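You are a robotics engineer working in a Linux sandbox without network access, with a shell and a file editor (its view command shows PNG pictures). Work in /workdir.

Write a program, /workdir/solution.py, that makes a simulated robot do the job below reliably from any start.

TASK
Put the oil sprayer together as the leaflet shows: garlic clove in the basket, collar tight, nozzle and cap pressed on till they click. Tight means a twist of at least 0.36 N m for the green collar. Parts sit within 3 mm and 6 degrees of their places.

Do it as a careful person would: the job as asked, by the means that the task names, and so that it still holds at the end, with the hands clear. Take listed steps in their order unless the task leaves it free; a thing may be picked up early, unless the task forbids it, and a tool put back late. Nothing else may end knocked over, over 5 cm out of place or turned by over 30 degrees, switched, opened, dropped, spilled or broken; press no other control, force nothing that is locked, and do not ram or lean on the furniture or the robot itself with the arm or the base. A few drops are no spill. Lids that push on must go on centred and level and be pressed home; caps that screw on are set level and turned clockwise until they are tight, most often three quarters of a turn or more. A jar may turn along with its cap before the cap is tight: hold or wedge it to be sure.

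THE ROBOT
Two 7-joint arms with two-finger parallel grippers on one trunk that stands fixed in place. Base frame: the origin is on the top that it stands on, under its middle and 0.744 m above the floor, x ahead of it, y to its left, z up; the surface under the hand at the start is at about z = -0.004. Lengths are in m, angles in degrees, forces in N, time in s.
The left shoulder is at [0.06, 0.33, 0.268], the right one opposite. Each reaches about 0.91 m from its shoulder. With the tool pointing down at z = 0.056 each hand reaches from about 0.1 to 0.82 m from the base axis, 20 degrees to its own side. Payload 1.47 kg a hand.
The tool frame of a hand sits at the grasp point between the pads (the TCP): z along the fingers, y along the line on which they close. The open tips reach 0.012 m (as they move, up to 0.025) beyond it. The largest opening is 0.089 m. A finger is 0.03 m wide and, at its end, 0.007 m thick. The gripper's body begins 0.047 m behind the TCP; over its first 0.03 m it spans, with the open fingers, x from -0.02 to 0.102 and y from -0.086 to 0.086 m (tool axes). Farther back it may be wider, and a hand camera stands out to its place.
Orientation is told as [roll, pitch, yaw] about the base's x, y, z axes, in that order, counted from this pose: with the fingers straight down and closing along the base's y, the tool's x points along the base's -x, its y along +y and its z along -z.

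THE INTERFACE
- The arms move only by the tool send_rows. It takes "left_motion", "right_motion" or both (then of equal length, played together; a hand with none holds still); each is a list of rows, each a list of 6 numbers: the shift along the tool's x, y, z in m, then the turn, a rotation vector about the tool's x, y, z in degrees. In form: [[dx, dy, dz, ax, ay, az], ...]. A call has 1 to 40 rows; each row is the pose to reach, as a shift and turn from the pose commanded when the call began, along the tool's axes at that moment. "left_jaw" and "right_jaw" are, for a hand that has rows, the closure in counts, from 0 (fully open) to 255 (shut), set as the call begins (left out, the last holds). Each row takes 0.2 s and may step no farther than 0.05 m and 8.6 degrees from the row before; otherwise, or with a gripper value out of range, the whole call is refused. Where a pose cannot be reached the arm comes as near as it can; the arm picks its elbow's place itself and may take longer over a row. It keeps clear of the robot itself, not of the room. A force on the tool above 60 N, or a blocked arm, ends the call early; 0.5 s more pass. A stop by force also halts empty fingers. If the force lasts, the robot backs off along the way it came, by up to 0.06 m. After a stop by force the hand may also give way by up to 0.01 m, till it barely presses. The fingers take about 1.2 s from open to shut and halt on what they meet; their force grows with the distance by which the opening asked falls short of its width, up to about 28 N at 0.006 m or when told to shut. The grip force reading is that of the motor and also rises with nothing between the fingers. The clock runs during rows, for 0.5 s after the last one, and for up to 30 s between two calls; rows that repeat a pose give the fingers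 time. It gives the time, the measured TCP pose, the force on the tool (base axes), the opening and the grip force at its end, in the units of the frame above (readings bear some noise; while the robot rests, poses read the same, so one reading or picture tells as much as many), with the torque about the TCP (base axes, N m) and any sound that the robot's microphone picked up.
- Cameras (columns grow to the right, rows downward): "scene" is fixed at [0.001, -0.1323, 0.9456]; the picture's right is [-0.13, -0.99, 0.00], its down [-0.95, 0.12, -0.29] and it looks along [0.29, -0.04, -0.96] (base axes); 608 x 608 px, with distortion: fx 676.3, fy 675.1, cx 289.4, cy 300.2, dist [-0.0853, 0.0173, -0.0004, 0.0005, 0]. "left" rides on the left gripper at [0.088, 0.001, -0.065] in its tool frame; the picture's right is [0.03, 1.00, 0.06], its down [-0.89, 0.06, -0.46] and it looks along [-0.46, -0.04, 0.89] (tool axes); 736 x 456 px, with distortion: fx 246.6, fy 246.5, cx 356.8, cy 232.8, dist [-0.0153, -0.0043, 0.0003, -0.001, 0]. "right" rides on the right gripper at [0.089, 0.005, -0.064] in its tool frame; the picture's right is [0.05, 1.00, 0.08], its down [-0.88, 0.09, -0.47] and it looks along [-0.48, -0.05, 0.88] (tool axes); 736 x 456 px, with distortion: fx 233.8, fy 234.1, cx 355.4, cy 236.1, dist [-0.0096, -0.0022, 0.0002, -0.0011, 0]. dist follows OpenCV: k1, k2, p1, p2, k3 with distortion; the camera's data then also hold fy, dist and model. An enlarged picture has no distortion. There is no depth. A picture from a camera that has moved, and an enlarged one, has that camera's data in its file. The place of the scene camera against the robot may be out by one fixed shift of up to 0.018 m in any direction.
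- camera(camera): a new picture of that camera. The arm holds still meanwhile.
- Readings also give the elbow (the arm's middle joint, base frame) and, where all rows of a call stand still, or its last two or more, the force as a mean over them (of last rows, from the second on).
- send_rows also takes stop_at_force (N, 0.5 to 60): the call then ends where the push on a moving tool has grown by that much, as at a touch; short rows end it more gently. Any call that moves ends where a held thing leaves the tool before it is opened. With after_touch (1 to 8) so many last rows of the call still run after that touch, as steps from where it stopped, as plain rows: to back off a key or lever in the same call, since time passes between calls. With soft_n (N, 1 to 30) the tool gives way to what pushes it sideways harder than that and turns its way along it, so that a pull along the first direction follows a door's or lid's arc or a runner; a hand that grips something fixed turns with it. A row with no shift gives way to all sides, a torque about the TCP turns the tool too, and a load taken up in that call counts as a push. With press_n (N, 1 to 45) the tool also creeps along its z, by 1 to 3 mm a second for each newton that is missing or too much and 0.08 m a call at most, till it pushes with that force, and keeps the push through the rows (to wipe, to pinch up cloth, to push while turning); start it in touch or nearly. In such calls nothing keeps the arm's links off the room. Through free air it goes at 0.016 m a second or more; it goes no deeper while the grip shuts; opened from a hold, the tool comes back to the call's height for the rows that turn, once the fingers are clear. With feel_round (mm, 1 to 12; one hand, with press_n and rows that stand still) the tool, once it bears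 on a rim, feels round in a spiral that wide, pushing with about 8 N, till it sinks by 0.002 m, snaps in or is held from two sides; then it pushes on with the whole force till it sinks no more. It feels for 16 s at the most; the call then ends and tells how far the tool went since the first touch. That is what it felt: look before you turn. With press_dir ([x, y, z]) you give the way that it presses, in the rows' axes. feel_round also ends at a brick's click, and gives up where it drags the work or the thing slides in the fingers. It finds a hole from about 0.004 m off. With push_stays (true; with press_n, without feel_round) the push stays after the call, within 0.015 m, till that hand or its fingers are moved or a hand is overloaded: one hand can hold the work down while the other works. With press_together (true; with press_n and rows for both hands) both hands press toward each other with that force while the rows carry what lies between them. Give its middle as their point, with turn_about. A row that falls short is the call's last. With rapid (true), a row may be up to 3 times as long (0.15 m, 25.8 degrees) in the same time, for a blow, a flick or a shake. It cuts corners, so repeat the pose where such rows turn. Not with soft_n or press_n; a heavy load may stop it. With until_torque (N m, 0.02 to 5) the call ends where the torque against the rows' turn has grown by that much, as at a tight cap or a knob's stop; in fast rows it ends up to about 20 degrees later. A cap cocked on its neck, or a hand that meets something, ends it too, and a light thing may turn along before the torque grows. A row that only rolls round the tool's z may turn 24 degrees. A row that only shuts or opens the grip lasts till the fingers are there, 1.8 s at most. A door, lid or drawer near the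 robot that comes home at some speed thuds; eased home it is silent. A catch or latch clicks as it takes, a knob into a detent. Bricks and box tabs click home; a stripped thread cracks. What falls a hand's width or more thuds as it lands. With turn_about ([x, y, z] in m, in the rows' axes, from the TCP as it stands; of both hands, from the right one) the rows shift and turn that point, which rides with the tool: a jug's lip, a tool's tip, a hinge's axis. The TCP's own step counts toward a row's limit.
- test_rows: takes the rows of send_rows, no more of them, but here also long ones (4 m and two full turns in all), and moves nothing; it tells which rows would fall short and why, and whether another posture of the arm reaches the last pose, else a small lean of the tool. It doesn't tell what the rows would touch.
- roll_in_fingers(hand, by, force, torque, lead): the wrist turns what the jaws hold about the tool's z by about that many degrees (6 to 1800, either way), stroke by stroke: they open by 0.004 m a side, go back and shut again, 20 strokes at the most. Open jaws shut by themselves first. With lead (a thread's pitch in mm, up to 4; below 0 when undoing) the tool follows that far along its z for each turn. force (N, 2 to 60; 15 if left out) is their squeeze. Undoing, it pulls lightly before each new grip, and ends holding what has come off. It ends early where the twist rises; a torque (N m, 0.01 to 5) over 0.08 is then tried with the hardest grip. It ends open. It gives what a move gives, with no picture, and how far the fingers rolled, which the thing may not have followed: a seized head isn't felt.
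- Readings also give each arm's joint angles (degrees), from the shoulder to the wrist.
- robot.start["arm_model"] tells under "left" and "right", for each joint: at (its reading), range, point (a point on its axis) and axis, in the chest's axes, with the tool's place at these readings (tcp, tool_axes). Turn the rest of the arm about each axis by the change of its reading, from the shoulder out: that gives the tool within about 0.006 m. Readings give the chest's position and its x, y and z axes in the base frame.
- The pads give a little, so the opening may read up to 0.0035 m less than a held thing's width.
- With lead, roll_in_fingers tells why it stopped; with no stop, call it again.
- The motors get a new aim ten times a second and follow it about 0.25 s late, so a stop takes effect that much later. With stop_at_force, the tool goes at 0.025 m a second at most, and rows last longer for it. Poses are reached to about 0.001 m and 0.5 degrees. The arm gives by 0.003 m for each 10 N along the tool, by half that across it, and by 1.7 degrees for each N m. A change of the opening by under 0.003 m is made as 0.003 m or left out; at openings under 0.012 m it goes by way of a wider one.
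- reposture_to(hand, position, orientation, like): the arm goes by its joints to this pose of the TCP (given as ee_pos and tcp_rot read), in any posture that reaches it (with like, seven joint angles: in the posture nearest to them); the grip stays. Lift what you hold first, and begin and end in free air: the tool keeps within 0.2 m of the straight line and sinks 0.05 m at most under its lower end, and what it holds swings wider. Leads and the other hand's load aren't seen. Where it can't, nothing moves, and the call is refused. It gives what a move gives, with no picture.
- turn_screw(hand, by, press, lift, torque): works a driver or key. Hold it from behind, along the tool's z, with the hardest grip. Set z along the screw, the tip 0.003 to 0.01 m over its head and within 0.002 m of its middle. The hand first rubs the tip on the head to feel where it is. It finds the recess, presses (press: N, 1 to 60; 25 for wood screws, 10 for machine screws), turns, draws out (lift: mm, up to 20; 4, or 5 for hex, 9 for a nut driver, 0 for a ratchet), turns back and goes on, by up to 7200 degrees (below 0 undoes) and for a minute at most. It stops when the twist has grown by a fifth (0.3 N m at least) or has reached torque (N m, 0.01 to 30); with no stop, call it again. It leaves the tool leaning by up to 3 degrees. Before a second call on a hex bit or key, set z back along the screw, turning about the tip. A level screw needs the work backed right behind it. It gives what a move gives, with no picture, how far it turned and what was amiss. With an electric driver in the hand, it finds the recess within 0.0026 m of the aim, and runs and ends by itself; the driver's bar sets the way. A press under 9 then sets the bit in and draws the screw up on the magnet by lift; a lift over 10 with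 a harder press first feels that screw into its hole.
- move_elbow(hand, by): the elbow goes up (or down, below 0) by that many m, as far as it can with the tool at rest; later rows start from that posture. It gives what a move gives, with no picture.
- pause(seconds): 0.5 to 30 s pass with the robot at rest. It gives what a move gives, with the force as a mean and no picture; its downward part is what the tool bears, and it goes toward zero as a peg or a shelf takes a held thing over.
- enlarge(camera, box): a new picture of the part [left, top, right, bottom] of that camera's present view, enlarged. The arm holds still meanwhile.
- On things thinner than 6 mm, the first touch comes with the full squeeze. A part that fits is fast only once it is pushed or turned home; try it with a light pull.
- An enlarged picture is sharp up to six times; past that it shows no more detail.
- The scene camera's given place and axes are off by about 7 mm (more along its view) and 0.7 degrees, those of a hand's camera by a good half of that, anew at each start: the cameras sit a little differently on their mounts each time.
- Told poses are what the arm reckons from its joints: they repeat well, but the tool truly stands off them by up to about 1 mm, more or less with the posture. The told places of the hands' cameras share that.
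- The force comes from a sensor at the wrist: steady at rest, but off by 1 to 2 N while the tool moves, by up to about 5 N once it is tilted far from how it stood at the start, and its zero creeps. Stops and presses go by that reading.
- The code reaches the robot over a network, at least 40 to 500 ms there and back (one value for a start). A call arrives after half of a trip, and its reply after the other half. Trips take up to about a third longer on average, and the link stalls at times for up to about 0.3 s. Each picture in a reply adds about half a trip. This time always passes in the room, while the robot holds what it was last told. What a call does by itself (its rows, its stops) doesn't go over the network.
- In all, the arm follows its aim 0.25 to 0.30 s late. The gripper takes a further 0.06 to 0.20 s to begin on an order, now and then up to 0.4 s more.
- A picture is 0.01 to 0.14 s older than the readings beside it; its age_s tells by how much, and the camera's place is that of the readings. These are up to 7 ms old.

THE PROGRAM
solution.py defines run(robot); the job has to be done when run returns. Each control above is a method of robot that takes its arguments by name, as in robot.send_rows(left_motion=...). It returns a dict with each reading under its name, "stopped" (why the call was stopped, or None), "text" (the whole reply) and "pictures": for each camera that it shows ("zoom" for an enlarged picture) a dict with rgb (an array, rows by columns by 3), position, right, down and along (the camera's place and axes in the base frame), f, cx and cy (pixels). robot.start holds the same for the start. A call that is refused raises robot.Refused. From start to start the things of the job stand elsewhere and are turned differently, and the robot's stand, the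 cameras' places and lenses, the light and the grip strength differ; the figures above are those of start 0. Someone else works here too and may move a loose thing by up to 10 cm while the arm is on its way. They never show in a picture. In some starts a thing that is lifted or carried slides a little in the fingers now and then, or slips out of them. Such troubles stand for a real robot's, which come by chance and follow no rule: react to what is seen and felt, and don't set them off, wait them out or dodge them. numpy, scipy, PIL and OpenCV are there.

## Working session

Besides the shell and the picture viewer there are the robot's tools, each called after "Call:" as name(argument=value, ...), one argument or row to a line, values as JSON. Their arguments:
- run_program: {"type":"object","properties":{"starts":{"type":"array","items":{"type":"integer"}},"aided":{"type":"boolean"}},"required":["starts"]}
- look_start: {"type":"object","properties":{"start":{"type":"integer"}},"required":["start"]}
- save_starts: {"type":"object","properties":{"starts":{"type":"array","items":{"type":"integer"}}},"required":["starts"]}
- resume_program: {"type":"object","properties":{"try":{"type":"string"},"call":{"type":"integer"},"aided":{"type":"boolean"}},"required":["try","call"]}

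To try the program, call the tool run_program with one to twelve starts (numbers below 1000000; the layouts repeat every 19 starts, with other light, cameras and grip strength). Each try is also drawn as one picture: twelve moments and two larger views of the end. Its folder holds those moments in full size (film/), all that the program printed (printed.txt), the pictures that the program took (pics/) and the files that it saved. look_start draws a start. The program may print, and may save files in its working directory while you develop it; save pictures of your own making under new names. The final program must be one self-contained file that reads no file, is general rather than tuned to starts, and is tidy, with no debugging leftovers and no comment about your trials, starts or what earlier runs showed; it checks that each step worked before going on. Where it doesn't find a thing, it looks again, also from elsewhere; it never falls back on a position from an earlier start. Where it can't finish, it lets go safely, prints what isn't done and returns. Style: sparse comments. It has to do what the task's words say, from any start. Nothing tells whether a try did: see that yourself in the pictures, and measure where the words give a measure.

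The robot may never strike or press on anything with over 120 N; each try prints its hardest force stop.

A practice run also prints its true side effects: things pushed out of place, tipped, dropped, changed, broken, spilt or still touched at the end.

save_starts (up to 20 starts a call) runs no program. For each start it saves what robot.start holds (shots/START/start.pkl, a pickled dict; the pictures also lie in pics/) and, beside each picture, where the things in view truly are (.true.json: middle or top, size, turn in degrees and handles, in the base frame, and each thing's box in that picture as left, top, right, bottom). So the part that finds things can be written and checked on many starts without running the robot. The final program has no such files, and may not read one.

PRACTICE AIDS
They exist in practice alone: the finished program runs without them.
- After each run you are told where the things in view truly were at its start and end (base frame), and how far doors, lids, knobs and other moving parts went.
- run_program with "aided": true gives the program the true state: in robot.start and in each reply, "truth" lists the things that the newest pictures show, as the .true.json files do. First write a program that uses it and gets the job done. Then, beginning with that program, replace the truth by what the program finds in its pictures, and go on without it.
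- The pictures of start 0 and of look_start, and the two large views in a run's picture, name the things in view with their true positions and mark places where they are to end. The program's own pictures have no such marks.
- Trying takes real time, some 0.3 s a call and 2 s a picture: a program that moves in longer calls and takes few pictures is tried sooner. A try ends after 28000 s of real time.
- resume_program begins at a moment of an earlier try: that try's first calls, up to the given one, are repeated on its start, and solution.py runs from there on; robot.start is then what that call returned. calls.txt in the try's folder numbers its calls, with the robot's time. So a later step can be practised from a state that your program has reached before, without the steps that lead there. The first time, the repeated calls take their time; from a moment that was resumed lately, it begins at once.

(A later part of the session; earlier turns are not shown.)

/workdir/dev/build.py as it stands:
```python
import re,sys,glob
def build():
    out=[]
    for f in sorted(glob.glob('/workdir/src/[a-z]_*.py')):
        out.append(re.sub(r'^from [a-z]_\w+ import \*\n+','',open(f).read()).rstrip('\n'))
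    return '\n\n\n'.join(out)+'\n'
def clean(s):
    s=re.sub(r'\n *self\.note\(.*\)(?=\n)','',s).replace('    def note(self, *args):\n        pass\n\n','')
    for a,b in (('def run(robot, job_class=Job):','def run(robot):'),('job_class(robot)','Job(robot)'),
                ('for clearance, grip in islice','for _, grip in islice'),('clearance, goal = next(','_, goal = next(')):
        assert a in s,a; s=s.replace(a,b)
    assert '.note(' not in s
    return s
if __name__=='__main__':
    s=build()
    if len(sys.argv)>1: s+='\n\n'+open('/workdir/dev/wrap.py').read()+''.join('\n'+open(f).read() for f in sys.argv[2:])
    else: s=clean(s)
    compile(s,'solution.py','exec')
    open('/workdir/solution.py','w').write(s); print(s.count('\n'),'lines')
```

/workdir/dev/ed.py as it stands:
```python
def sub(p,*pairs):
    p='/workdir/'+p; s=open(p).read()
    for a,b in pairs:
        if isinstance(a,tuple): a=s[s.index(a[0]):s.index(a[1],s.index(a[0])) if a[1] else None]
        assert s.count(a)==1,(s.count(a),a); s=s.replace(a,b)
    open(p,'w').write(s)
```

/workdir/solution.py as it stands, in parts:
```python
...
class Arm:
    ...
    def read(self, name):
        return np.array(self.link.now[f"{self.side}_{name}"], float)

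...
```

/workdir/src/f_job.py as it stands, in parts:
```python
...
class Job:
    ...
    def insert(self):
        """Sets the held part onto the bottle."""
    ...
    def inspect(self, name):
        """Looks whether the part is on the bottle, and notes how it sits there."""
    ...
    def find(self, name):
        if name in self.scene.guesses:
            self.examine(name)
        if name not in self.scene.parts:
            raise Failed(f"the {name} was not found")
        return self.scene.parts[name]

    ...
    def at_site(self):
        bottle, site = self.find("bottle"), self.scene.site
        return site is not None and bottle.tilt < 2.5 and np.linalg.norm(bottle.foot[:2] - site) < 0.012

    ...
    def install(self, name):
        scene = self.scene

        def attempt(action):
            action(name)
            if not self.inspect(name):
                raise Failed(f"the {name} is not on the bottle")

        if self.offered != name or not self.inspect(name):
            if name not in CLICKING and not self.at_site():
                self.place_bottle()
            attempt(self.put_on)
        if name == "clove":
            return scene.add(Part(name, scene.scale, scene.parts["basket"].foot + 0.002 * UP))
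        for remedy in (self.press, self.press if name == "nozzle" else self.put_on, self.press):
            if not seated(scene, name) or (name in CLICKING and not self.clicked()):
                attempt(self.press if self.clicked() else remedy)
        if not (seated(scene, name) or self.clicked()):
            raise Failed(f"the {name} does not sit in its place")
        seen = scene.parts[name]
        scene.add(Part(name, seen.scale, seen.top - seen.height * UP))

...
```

Call:
run_program(
  starts=[19,1,2,3,4,5,7,8],
  aided=true,
)

```text
start 19: the program ran to its end; ended at 173 s after 75 calls; force stops 0; side effects: none; picture: runs/043_start19/film.png
truly, at the start (base frame, m): garlic oil bottle middle [0.246, -0.009, 0.055], turned 112.0 degrees; infuser basket middle [0.225, -0.135, 0.049], turned 9.0 degrees; peeled garlic clove middle [0.364, -0.38, 0.003], turned -146.0 degrees; blue seal middle [0.25, -0.31, 0.001], turned -92.0 degrees; white pump middle [0.308, -0.199, 0.031], turned -4.0 degrees; green collar middle [0.332, -0.261, 0.012], turned 171.0 degrees; green nozzle middle [0.44, 0.006, 0.004], turned 148.0 degrees; steel cap middle [0.2, -0.405, 0.015], turned -159.0 degrees; threaded spindle middle [0.403, 0.063, 0.054], turned 116.0 degrees; oil sprayer leaflet middle [0.54, -0.242, 0.12], turned -95.0 degrees; spindle holder middle [0.403, 0.063, 0.011], turned -64.0 degrees; pasta press leaflet middle [0.569, 0.204, 0.12], turned -89.0 degrees; black thumb nut middle [0.326, 0.05, 0.005], turned 100.0 degrees; pump holder middle [0.372, -0.103, 0.007], turned -113.0 degrees; red hand grip middle [0.378, 0.15, 0.003], turned -95.0 degrees; bronze press head middle [0.269, 0.141, 0.01], turned 96.0 degrees
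truly, at the end (base frame, m): garlic oil bottle middle [0.246, -0.009, 0.055], turned 112.0 degrees; infuser basket middle [0.225, -0.135, 0.049], turned 9.0 degrees; peeled garlic clove middle [0.364, -0.38, 0.003], turned -146.0 degrees; blue seal middle [0.25, -0.31, 0.001], turned -92.0 degrees; white pump middle [0.308, -0.199, 0.031], turned -4.0 degrees; green collar middle [0.332, -0.261, 0.012], turned 171.0 degrees; green nozzle middle [0.44, 0.006, 0.004], turned 148.0 degrees; steel cap middle [0.2, -0.405, 0.015], turned -159.0 degrees; gas ring leaflet middle [0.48, -0.672, 0.12], turned -96.0 degrees; fettuccine die middle [0.288, 0.433, 0.003], turned -101.0 degrees; pasta press stand middle [0.337, 0.285, 0.037], turned -95.0 degrees; white piston middle [0.32, 0.551, 0.011], turned -72.0 degrees; oil sprayer leaflet middle [0.54, -0.242, 0.12], turned -95.0 degrees; pasta press leaflet middle [0.569, 0.204, 0.12], turned -89.0 degrees

start 1: the program ran to its end; ended at 181 s after 75 calls; force stops 0; side effects: none; picture: runs/043_start1/film.png
truly, at the start (base frame, m): garlic oil bottle middle [0.225, -0.156, 0.052], turned -124.0 degrees; infuser basket middle [0.402, -0.119, 0.047], turned 106.0 degrees; peeled garlic clove middle [0.286, -0.246, 0.003], turned 137.0 degrees; blue seal middle [0.405, -0.044, 0.002], turned -99.0 degrees; white pump middle [0.357, -0.356, 0.03], turned 167.0 degrees; green collar middle [0.344, -0.192, 0.011], turned 172.0 degrees; green nozzle middle [0.263, -0.332, 0.004], turned 124.0 degrees; steel cap middle [0.359, -0.275, 0.015], turned -104.0 degrees; threaded spindle middle [0.377, 0.038, 0.053], turned 47.0 degrees; spindle holder middle [0.377, 0.038, 0.012], turned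 -133.0 degrees; oil sprayer leaflet middle [0.54, -0.218, 0.135], turned -93.0 degrees; gas ring leaflet middle [0.485, -0.666, 0.135], turned -96.0 degrees; pasta press leaflet middle [0.565, 0.232, 0.135], turned -93.0 degrees; red hand grip middle [0.375, 0.137, 0.003], turned -55.0 degrees; black thumb nut middle [0.281, 0.051, 0.005], turned 93.0 degrees; pump holder middle [0.29, -0.092, 0.007], turned -74.0 degrees
truly, at the end (base frame, m): garlic oil bottle middle [0.225, -0.156, 0.052], turned -124.0 degrees; infuser basket middle [0.402, -0.119, 0.047], turned 106.0 degrees; peeled garlic clove middle [0.286, -0.246, 0.003], turned 137.0 degrees; blue seal middle [0.405, -0.044, 0.002], turned -99.0 degrees; white pump middle [0.357, -0.356, 0.03], turned 167.0 degrees; green collar middle [0.344, -0.192, 0.011], turned 172.0 degrees; green nozzle middle [0.263, -0.332, 0.004], turned 124.0 degrees; steel cap middle [0.359, -0.275, 0.015], turned -104.0 degrees; gas ring leaflet middle [0.485, -0.666, 0.135], turned -96.0 degrees; fettuccine die middle [0.325, 0.452, 0.004], turned -54.0 degrees; white piston middle [0.315, 0.539, 0.011], turned -115.0 degrees; pasta press stand middle [0.294, 0.269, 0.036], turned -94.0 degrees; pasta press leaflet middle [0.565, 0.232, 0.135], turned -93.0 degrees; oil sprayer leaflet middle [0.54, -0.218, 0.135], turned -93.0 degrees

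start 2: the program ran to its end; ended at 168 s after 76 calls; force stops 0; side effects: none; picture: runs/043_start2/film.png
truly, at the start (base frame, m): garlic oil bottle middle [0.274, -0.29, 0.054], turned -97.0 degrees; infuser basket middle [0.425, -0.178, 0.049], turned 86.0 degrees; peeled garlic clove middle [0.336, -0.257, 0.004], turned 153.0 degrees; blue seal middle [0.289, -0.107, 0.002], turned -108.0 degrees; white pump middle [0.426, -0.4, 0.031], turned 11.0 degrees; green collar middle [0.428, -0.308, 0.013], turned 107.0 degrees; green nozzle middle [0.287, -0.176, 0.005], turned -38.0 degrees; steel cap middle [0.31, -0.345, 0.016], turned -18.0 degrees; threaded spindle middle [0.382, -0.022, 0.057], turned 110.0 degrees; gas ring leaflet middle [0.608, -0.71, 0.121], turned -87.0 degrees; spindle holder middle [0.382, -0.022, 0.013], turned -70.0 degrees; black thumb nut middle [0.316, -0.044, 0.006], turned 69.0 degrees; bronze washer middle [0.295, 0.016, 0.0], turned -117.0 degrees; pump holder middle [0.366, -0.155, 0.008], turned -87.0 degrees; bronze press head middle [0.277, 0.081, 0.012], turned 93.0 degrees; red hand grip middle [0.386, 0.097, 0.004], turned -128.0 degrees
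truly, at the end (base frame, m): garlic oil bottle middle [0.274, -0.29, 0.054], turned -97.0 degrees; infuser basket middle [0.425, -0.178, 0.049], turned 86.0 degrees; peeled garlic clove middle [0.336, -0.257, 0.004], turned 153.0 degrees; blue seal middle [0.289, -0.107, 0.002], turned -108.0 degrees; white pump middle [0.426, -0.4, 0.031], turned 11.0 degrees; green collar middle [0.428, -0.308, 0.013], turned 107.0 degrees; green nozzle middle [0.287, -0.176, 0.005], turned -38.0 degrees; steel cap middle [0.31, -0.345, 0.016], turned -18.0 degrees; white piston middle [0.283, 0.431, 0.013], turned -107.0 degrees; fettuccine die middle [0.224, 0.327, 0.005], turned -86.0 degrees; pasta press stand middle [0.309, 0.212, 0.036], turned -87.0 degrees; gas ring leaflet middle [0.608, -0.71, 0.121], turned -87.0 degrees; pasta press leaflet middle [0.567, 0.179, 0.121], turned -87.0 degrees; oil sprayer leaflet middle [0.577, -0.236, 0.121], turned -83.0 degrees

start 3: the program ran to its end; ended at 194 s after 75 calls; force stops 0; side effects: none; picture: runs/043_start3/film.png
truly, at the start (base frame, m): garlic oil bottle middle [0.235, -0.237, 0.052], turned 99.0 degrees; infuser basket middle [0.28, -0.062, 0.046], turned 75.0 degrees; peeled garlic clove middle [0.27, -0.316, 0.003], turned -24.0 degrees; blue seal middle [0.295, -0.266, 0.001], turned 105.0 degrees; white pump middle [0.355, -0.262, 0.03], turned 161.0 degrees; green collar middle [0.393, -0.332, 0.011], turned -14.0 degrees; green nozzle middle [0.388, -0.398, 0.004], turned -42.0 degrees; steel cap middle [0.249, -0.448, 0.015], turned 89.0 degrees; threaded spindle middle [0.413, 0.014, 0.052], turned 67.0 degrees; spindle holder middle [0.413, 0.014, 0.011], turned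 -113.0 degrees; pasta press leaflet middle [0.588, 0.187, 0.135], turned -93.0 degrees; black thumb nut middle [0.347, 0.05, 0.005], turned 73.0 degrees; red hand grip middle [0.406, 0.11, 0.004], turned -95.0 degrees; oil sprayer leaflet middle [0.562, -0.262, 0.135], turned -93.0 degrees; pump holder middle [0.388, -0.139, 0.007], turned -104.0 degrees; gas ring leaflet middle [0.537, -0.702, 0.135], turned -93.0 degrees
truly, at the end (base frame, m): garlic oil bottle middle [0.235, -0.237, 0.052], turned 99.0 degrees; infuser basket middle [0.28, -0.062, 0.046], turned 75.0 degrees; peeled garlic clove middle [0.27, -0.316, 0.003], turned -24.0 degrees; blue seal middle [0.295, -0.266, 0.001], turned 105.0 degrees; white pump middle [0.355, -0.262, 0.03], turned 161.0 degrees; green collar middle [0.393, -0.332, 0.011], turned -14.0 degrees; green nozzle middle [0.388, -0.398, 0.004], turned -42.0 degrees; steel cap middle [0.249, -0.448, 0.015], turned 89.0 degrees; gas ring leaflet middle [0.537, -0.702, 0.135], turned -93.0 degrees; fettuccine die middle [0.326, 0.384, 0.004], turned -137.0 degrees; white piston middle [0.319, 0.509, 0.01], turned -72.0 degrees; pasta press stand middle [0.335, 0.257, 0.039], turned -95.0 degrees; oil sprayer leaflet middle [0.562, -0.262, 0.135], turned -93.0 degrees; pasta press leaflet middle [0.588, 0.187, 0.135], turned -93.0 degrees

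start 4: the program ran to its end; ended at 182 s after 76 calls; force stops 0; side effects: none; picture: runs/043_start4/film.png
truly, at the start (base frame, m): garlic oil bottle middle [0.213, -0.194, 0.06], turned 109.0 degrees; infuser basket middle [0.409, -0.057, 0.054], turned 155.0 degrees; peeled garlic clove middle [0.27, -0.069, 0.007], turned 5.0 degrees; blue seal middle [0.326, -0.395, 0.005], turned 175.0 degrees; white pump middle [0.397, -0.185, 0.036], turned 45.0 degrees; green collar middle [0.188, -0.261, 0.016], turned 32.0 degrees; green nozzle middle [0.319, -0.317, 0.008], turned -168.0 degrees; steel cap middle [0.334, -0.245, 0.02], turned 94.0 degrees; oil sprayer leaflet middle [0.55, -0.194, 0.136], turned -95.0 degrees; threaded spindle middle [0.396, 0.109, 0.058], turned 98.0 degrees; pump holder middle [0.345, -0.052, 0.011], turned -95.0 degrees; spindle holder middle [0.396, 0.109, 0.015], turned -82.0 degrees; black thumb nut middle [0.327, 0.091, 0.009], turned 102.0 degrees; pasta press leaflet middle [0.586, 0.254, 0.136], turned -95.0 degrees; red hand grip middle [0.409, 0.199, 0.006], turned -118.0 degrees; bronze washer middle [0.274, 0.085, 0.002], turned -111.0 degrees
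truly, at the end (base frame, m): garlic oil bottle middle [0.213, -0.194, 0.06], turned 109.0 degrees; infuser basket middle [0.409, -0.057, 0.054], turned 155.0 degrees; peeled garlic clove middle [0.27, -0.069, 0.007], turned 5.0 degrees; blue seal middle [0.326, -0.395, 0.005], turned 175.0 degrees; white pump middle [0.397, -0.185, 0.036], turned 45.0 degrees; green collar middle [0.188, -0.261, 0.016], turned 32.0 degrees; green nozzle middle [0.319, -0.317, 0.008], turned -168.0 degrees; steel cap middle [0.334, -0.245, 0.02], turned 94.0 degrees; gas ring leaflet middle [0.497, -0.639, 0.136], turned -92.0 degrees; pasta press stand middle [0.335, 0.32, 0.04], turned -95.0 degrees; fettuccine die middle [0.262, 0.436, 0.008], turned -124.0 degrees; white piston middle [0.314, 0.548, 0.013], turned -63.0 degrees; pasta press leaflet middle [0.586, 0.254, 0.136], turned -95.0 degrees; bronze press head middle [0.315, 0.181, 0.014], turned 59.0 degrees; red hand grip middle [0.409, 0.199, 0.006], turned -118.0 degrees; threaded spindle middle [0.396, 0.109, 0.058], turned 98.0 degrees

start 5: the program ran to its end; ended at 164 s after 75 calls; force stops 0; side effects: none; picture: runs/043_start5/film.png
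truly, at the start (base frame, m): garlic oil bottle middle [0.216, -0.291, 0.056], turned -94.0 degrees; infuser basket middle [0.332, -0.26, 0.05], turned -130.0 degrees; peeled garlic clove middle [0.409, -0.164, 0.002], turned 38.0 degrees; blue seal middle [0.229, -0.142, 0.0], turned -98.0 degrees; white pump middle [0.412, -0.35, 0.031], turned -139.0 degrees; green collar middle [0.237, -0.4, 0.011], turned 127.0 degrees; green nozzle middle [0.26, -0.483, 0.003], turned -104.0 degrees; steel cap middle [0.318, -0.355, 0.015], turned -8.0 degrees; threaded spindle middle [0.33, 0.01, 0.047], turned 101.0 degrees; pasta press leaflet middle [0.506, 0.2, 0.133], turned -84.0 degrees; spindle holder middle [0.33, 0.01, 0.009], turned -79.0 degrees; oil sprayer leaflet middle [0.552, -0.247, 0.133], turned -84.0 degrees; pump holder middle [0.333, -0.132, 0.006], turned -91.0 degrees; red hand grip middle [0.313, 0.095, 0.002], turned -84.0 degrees; gas ring leaflet middle [0.596, -0.685, 0.133], turned -84.0 degrees; black thumb nut middle [0.267, 0.01, 0.003], turned 96.0 degrees
truly, at the end (base frame, m): garlic oil bottle middle [0.216, -0.291, 0.056], turned -94.0 degrees; infuser basket middle [0.332, -0.26, 0.05], turned -130.0 degrees; peeled garlic clove middle [0.409, -0.164, 0.002], turned 38.0 degrees; blue seal middle [0.229, -0.142, 0.0], turned -98.0 degrees; white pump middle [0.412, -0.35, 0.031], turned -139.0 degrees; green collar middle [0.237, -0.4, 0.011], turned 127.0 degrees; green nozzle middle [0.26, -0.483, 0.003], turned -104.0 degrees; steel cap middle [0.318, -0.355, 0.015], turned -8.0 degrees; white piston middle [0.245, 0.386, 0.01], turned -140.0 degrees; gas ring leaflet middle [0.596, -0.685, 0.133], turned -84.0 degrees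; pasta press stand middle [0.3, 0.242, 0.036], turned -81.0 degrees; pasta press leaflet middle [0.506, 0.2, 0.133], turned -84.0 degrees; fettuccine die middle [0.16, 0.385, 0.003], turned -98.0 degrees; oil sprayer leaflet middle [0.552, -0.247, 0.133], turned -84.0 degrees

start 7: the program ran to its end; ended at 163 s after 75 calls; force stops 0; side effects: none; picture: runs/043_start7/film.png
truly, at the start (base frame, m): garlic oil bottle middle [0.296, -0.433, 0.051], turned 162.0 degrees; infuser basket middle [0.353, -0.513, 0.046], turned -16.0 degrees; peeled garlic clove middle [0.361, -0.334, -0.001], turned 31.0 degrees; blue seal middle [0.375, -0.237, -0.002], turned 27.0 degrees; white pump middle [0.185, -0.36, 0.028], turned -18.0 degrees; green collar middle [0.229, -0.587, 0.008], turned -175.0 degrees; green nozzle middle [0.258, -0.375, 0.001], turned -144.0 degrees; steel cap middle [0.229, -0.463, 0.012], turned 64.0 degrees; pasta press leaflet middle [0.486, 0.108, 0.131], turned -86.0 degrees; threaded spindle middle [0.318, -0.095, 0.052], turned 80.0 degrees; spindle holder middle [0.318, -0.095, 0.008], turned -100.0 degrees; red hand grip middle [0.3, 0.018, -0.001], turned -101.0 degrees; black thumb nut middle [0.242, -0.076, 0.001], turned 94.0 degrees; pasta press stand middle [0.266, 0.153, 0.036], turned -79.0 degrees; bronze press head middle [0.2, 0.001, 0.007], turned 94.0 degrees; oil sprayer leaflet middle [0.521, -0.34, 0.131], turned -86.0 degrees
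truly, at the end (base frame, m): garlic oil bottle middle [0.296, -0.433, 0.051], turned 162.0 degrees; infuser basket middle [0.353, -0.513, 0.046], turned -16.0 degrees; peeled garlic clove middle [0.361, -0.334, -0.001], turned 31.0 degrees; blue seal middle [0.375, -0.237, -0.002], turned 27.0 degrees; white pump middle [0.185, -0.36, 0.028], turned -18.0 degrees; green collar middle [0.229, -0.587, 0.008], turned -175.0 degrees; green nozzle middle [0.258, -0.375, 0.001], turned -144.0 degrees; steel cap middle [0.229, -0.463, 0.012], turned 64.0 degrees; oil sprayer leaflet middle [0.521, -0.34, 0.131], turned -86.0 degrees; white piston middle [0.188, 0.332, 0.008], turned -71.0 degrees; pump holder middle [0.298, -0.245, 0.02], turned -81.0 degrees; gas ring leaflet middle [0.539, -0.798, 0.131], turned -84.0 degrees; fettuccine die middle [0.157, 0.257, 0.0], turned -89.0 degrees; pasta press stand middle [0.266, 0.153, 0.036], turned -79.0 degrees; pasta press leaflet middle [0.486, 0.108, 0.131], turned -86.0 degrees

start 8: the program ran to its end; ended at 168 s after 77 calls; force stops 0; side effects: none; picture: runs/043_start8/film.png
truly, at the start (base frame, m): garlic oil bottle middle [0.382, -0.486, 0.062], turned -31.0 degrees; infuser basket middle [0.383, -0.33, 0.056], turned -113.0 degrees; peeled garlic clove middle [0.239, -0.189, 0.006], turned -21.0 degrees; blue seal middle [0.21, -0.293, 0.005], turned -28.0 degrees; white pump middle [0.383, -0.207, 0.037], turned 121.0 degrees; green collar middle [0.219, -0.464, 0.016], turned -170.0 degrees; green nozzle middle [0.283, -0.413, 0.008], turned 157.0 degrees; steel cap middle [0.345, -0.408, 0.02], turned -28.0 degrees; pasta press leaflet middle [0.522, 0.076, 0.131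], turned -89.0 degrees; threaded spindle middle [0.362, -0.128, 0.058], turned 90.0 degrees; red hand grip middle [0.345, 0.0, 0.006], turned -118.0 degrees; spindle holder middle [0.362, -0.128, 0.015], turned -90.0 degrees; pasta press stand middle [0.323, 0.136, 0.043], turned -92.0 degrees; bronze press head middle [0.258, -0.021, 0.014], turned 128.0 degrees; black thumb nut middle [0.285, -0.141, 0.008], turned 141.0 degrees; gas ring leaflet middle [0.504, -0.828, 0.131], turned -89.0 degrees
truly, at the end (base frame, m): garlic oil bottle middle [0.382, -0.486, 0.062], turned -31.0 degrees; infuser basket middle [0.383, -0.33, 0.056], turned -113.0 degrees; peeled garlic clove middle [0.239, -0.189, 0.006], turned -21.0 degrees; blue seal middle [0.21, -0.293, 0.005], turned -28.0 degrees; white pump middle [0.383, -0.207, 0.037], turned 121.0 degrees; green collar middle [0.219, -0.464, 0.016], turned -170.0 degrees; green nozzle middle [0.283, -0.413, 0.008], turned 157.0 degrees; steel cap middle [0.345, -0.408, 0.02], turned -28.0 degrees; oil sprayer leaflet middle [0.531, -0.374, 0.131], turned -89.0 degrees; white piston middle [0.233, 0.359, 0.013], turned -125.0 degrees; fettuccine die middle [0.269, 0.277, 0.007], turned -77.0 degrees; pump holder middle [0.313, -0.254, 0.01], turned -89.0 degrees; gas ring leaflet middle [0.504, -0.828, 0.131], turned -89.0 degrees; pasta press stand middle [0.323, 0.136, 0.043], turned -92.0 degrees
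```

```bash
cd /workdir; for d in runs/043_*; do echo "== $d"; grep -E "TROUBLE|SURVEY|Error" $d/notes.txt | cut -c1-220; done
```

```text
== runs/043_start1
30 127s SURVEY table -0.0028 k 0.928 true -0.0040 0.941 missing []
73 346s SURVEY table -0.0028 k 0.928 true -0.0040 0.941 missing []
== runs/043_start19
30 127s SURVEY table -0.0039 k 0.994 true -0.0040 1.000 missing []
73 350s SURVEY table -0.0039 k 0.994 true -0.0040 1.000 missing []
== runs/043_start2
31 124s SURVEY table -0.0027 k 0.964 true -0.0030 0.966 missing []
74 344s SURVEY table -0.0027 k 0.964 true -0.0030 0.966 missing []
== runs/043_start3
30 129s SURVEY table -0.0024 k 0.930 true -0.0040 0.932 missing []
73 355s SURVEY table -0.0024 k 0.930 true -0.0040 0.932 missing []
== runs/043_start4
31 126s SURVEY table 0.0002 k 1.019 true 0.0000 1.017 missing []
74 345s SURVEY table 0.0002 k 1.019 true 0.0000 1.017 missing []
== runs/043_start5
30 126s SURVEY table -0.0055 k 1.038 true -0.0050 1.042 missing []
73 346s SURVEY table -0.0055 k 1.038 true -0.0050 1.042 missing []
== runs/043_start7
30 116s SURVEY table -0.0090 k 0.997 true -0.0080 1.008 missing [] seal k0.995 tilt 0.0 (0) err[1.0 2.0 -2.0] nozzle k0.995 tilt 0.0 (0) err[1.4 1.7 -2.6] cap k0.999 tilt 0.0 (0) err[1.5 1.9 -2.7]
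73 297s SURVEY table -0.0090 k 0.997 true -0.0080 1.008 missing [] nozzle k0.995 tilt 0.0 (0) err[1.7 1.5 -2.3] cap k0.996 tilt 0.0 (0) err[1.8 1.6 -2.4]
== runs/043_start8
32 127s SURVEY table -0.0012 k 1.074 true -0.0010 1.076 missing []
75 345s SURVEY table -0.0012 k 1.074 true -0.0010 1.076 missing []
```

```bash
cd /workdir && python - <<'E'
import sys; sys.path.insert(0,'dev')
from ed import sub
if 'self.find("bottle")\n        if self.offered' not in open('src/f_job.py').read():
    sub('src/f_job.py',('''        if self.offered != name or not self.inspect(name):''','''        self.find("bottle")
        if self.offered != name or not self.inspect(name):'''))
E
python dev/build.py && cp solution.py dev/final_v2.py && diff dev/final_v1.py solution.py; awk 'length>120' solution.py; python -m pyflakes solution.py 2>&1 | head
```

```text
1701 lines
26,29d25
< class Lost(Failed):
<     """The held part has left the fingers."""
< 
< 
216c212
<             raise Lost("the part slipped out of the fingers")
---
>             raise Failed("the part slipped out of the fingers")
736a733
> # Corners of the area that is searched, and of a wider one for a part that has rolled away.
738c735
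< TILES = [np.array([x, y]) for x in np.arange(0.13, 0.56, 0.064) for y in np.arange(-0.72, 0.2, 0.064)]
---
> WIDE_AREA = np.array([[-0.24, -1.036], [0.62, 0.40]])
744c741
< def edge_agreement(views, levels, cell):
---
> def edge_agreement(views, area, levels, cell):
746c743
<     shape, layers = tuple(np.round((AREA[1] - AREA[0]) / cell).astype(int)), []
---
>     shape, layers = tuple(np.round((area[1] - area[0]) / cell).astype(int)), []
751c748
<             flat = view.flatten(picture, np.r_[AREA[0], level], cell, shape)
---
>             flat = view.flatten(picture, np.r_[area[0], level], cell, shape)
763c760
< def raised_edges(views, table, cell=0.002):
---
> def raised_edges(views, area, table, cell=0.002):
766c763
<     agreement = edge_agreement(views, levels, cell)
---
>     agreement = edge_agreement(views, area, levels, cell)
770c767
<     tops = np.column_stack([AREA[0] + cell * np.argwhere(raised), level[raised]])
---
>     tops = np.column_stack([area[0] + cell * np.argwhere(raised), level[raised]])
775c772
<         x, y, z = np.moveaxis((line - np.r_[AREA[0], table]) / [cell, cell, 0.003], 2, 0)
---
>         x, y, z = np.moveaxis((line - np.r_[area[0], table]) / [cell, cell, 0.003], 2, 0)
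781c778
< def leaflet_faces(features, table):
---
> def leaflet_faces(features, area, table):
786c783
<     for at in np.arange(*AREA[:, 1], 0.008) if len(x) > 30 else ():
---
>     for at in np.arange(*area[:, 1], 0.008) if len(x) > 30 else ():
819a817
>         self.area = AREA
826a825,829
>     @property
>     def tiles(self):
>         (x0, y0), (x1, y1) = self.area
>         return np.mgrid[x0 + 0.05:x1 - 0.06:0.064, y0 + 0.06:y1 - 0.1:0.064].reshape(2, -1).T
> 
876c879
<                 for peak in self.peaks(name, views, TILES, [UP], cell=0.004, scale=scale)[:1]]
---
>                 for peak in self.peaks(name, views, self.tiles, [UP], cell=0.004, scale=scale)[:1]]
885,886c888,889
<         peaks = self.peaks(name, views, TILES, axes, lifts, scale=scale)[:8 if name in ("clove", "nozzle") else 3]
<         parts = [fit(part, views, play, part.middle) for _, part in peaks]
---
>         peaks = self.peaks(name, views, self.tiles, axes, lifts, scale=scale)
>         parts = [fit(part, views, play, part.middle) for _, part in peaks[:8 if name in ("clove", "nozzle") else 3]]
893c896
<         for _, part in self.peaks(name, views, TILES, directions([0] + FALLEN[name], step), cell=0.004):
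---
>         for _, part in self.peaks(name, views, self.tiles, directions([0] + FALLEN[name], step), cell=0.004):
914c917
<     def survey(self, views, features):
---
>     def survey(self, views, features, area):
915a919
>         self.area = area
939c943
<         tops = raised_edges(views, self.table)
---
>         tops = raised_edges(views, self.area, self.table)
944c948
<                                    leaflet_faces(features, self.table)])
---
>                                    leaflet_faces(features, self.area, self.table)])
1205a1210,1211
> SIDE_SURVEY = [(0.24, -0.76, -90, 25), (0.12, -0.80, 0, 0), (-0.04, -0.78, -120, 0), (-0.08, -0.60, 180, 15),
>                (0.0, -0.58, -30, -10), (0.08, -0.64, -90, 0), (0.20, -0.62, 180, 25)]
1230c1236
<     def survey(self):
---
>     def survey(self, wide):
1233c1239
<         for x, y, heading, pitch in SURVEY:
---
>         for x, y, heading, pitch in SIDE_SURVEY + SURVEY if wide else SURVEY:
1237c1243
<         self.scene.survey(views, features)
---
>         self.scene.survey(views, features, WIDE_AREA if wide else AREA)
1245c1251
<         if score < (0.3 if part.tilt < 12 else 0.2):
---
>         if score < (0.26 if name == "clove" else 0.3 if standing(part) else 0.2):
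1564a1571
>         self.find("bottle")
1667c1674
<                     self.survey()
---
>                     self.survey(wide=attempt > 1)
python3.13: No module named pyflakes
```

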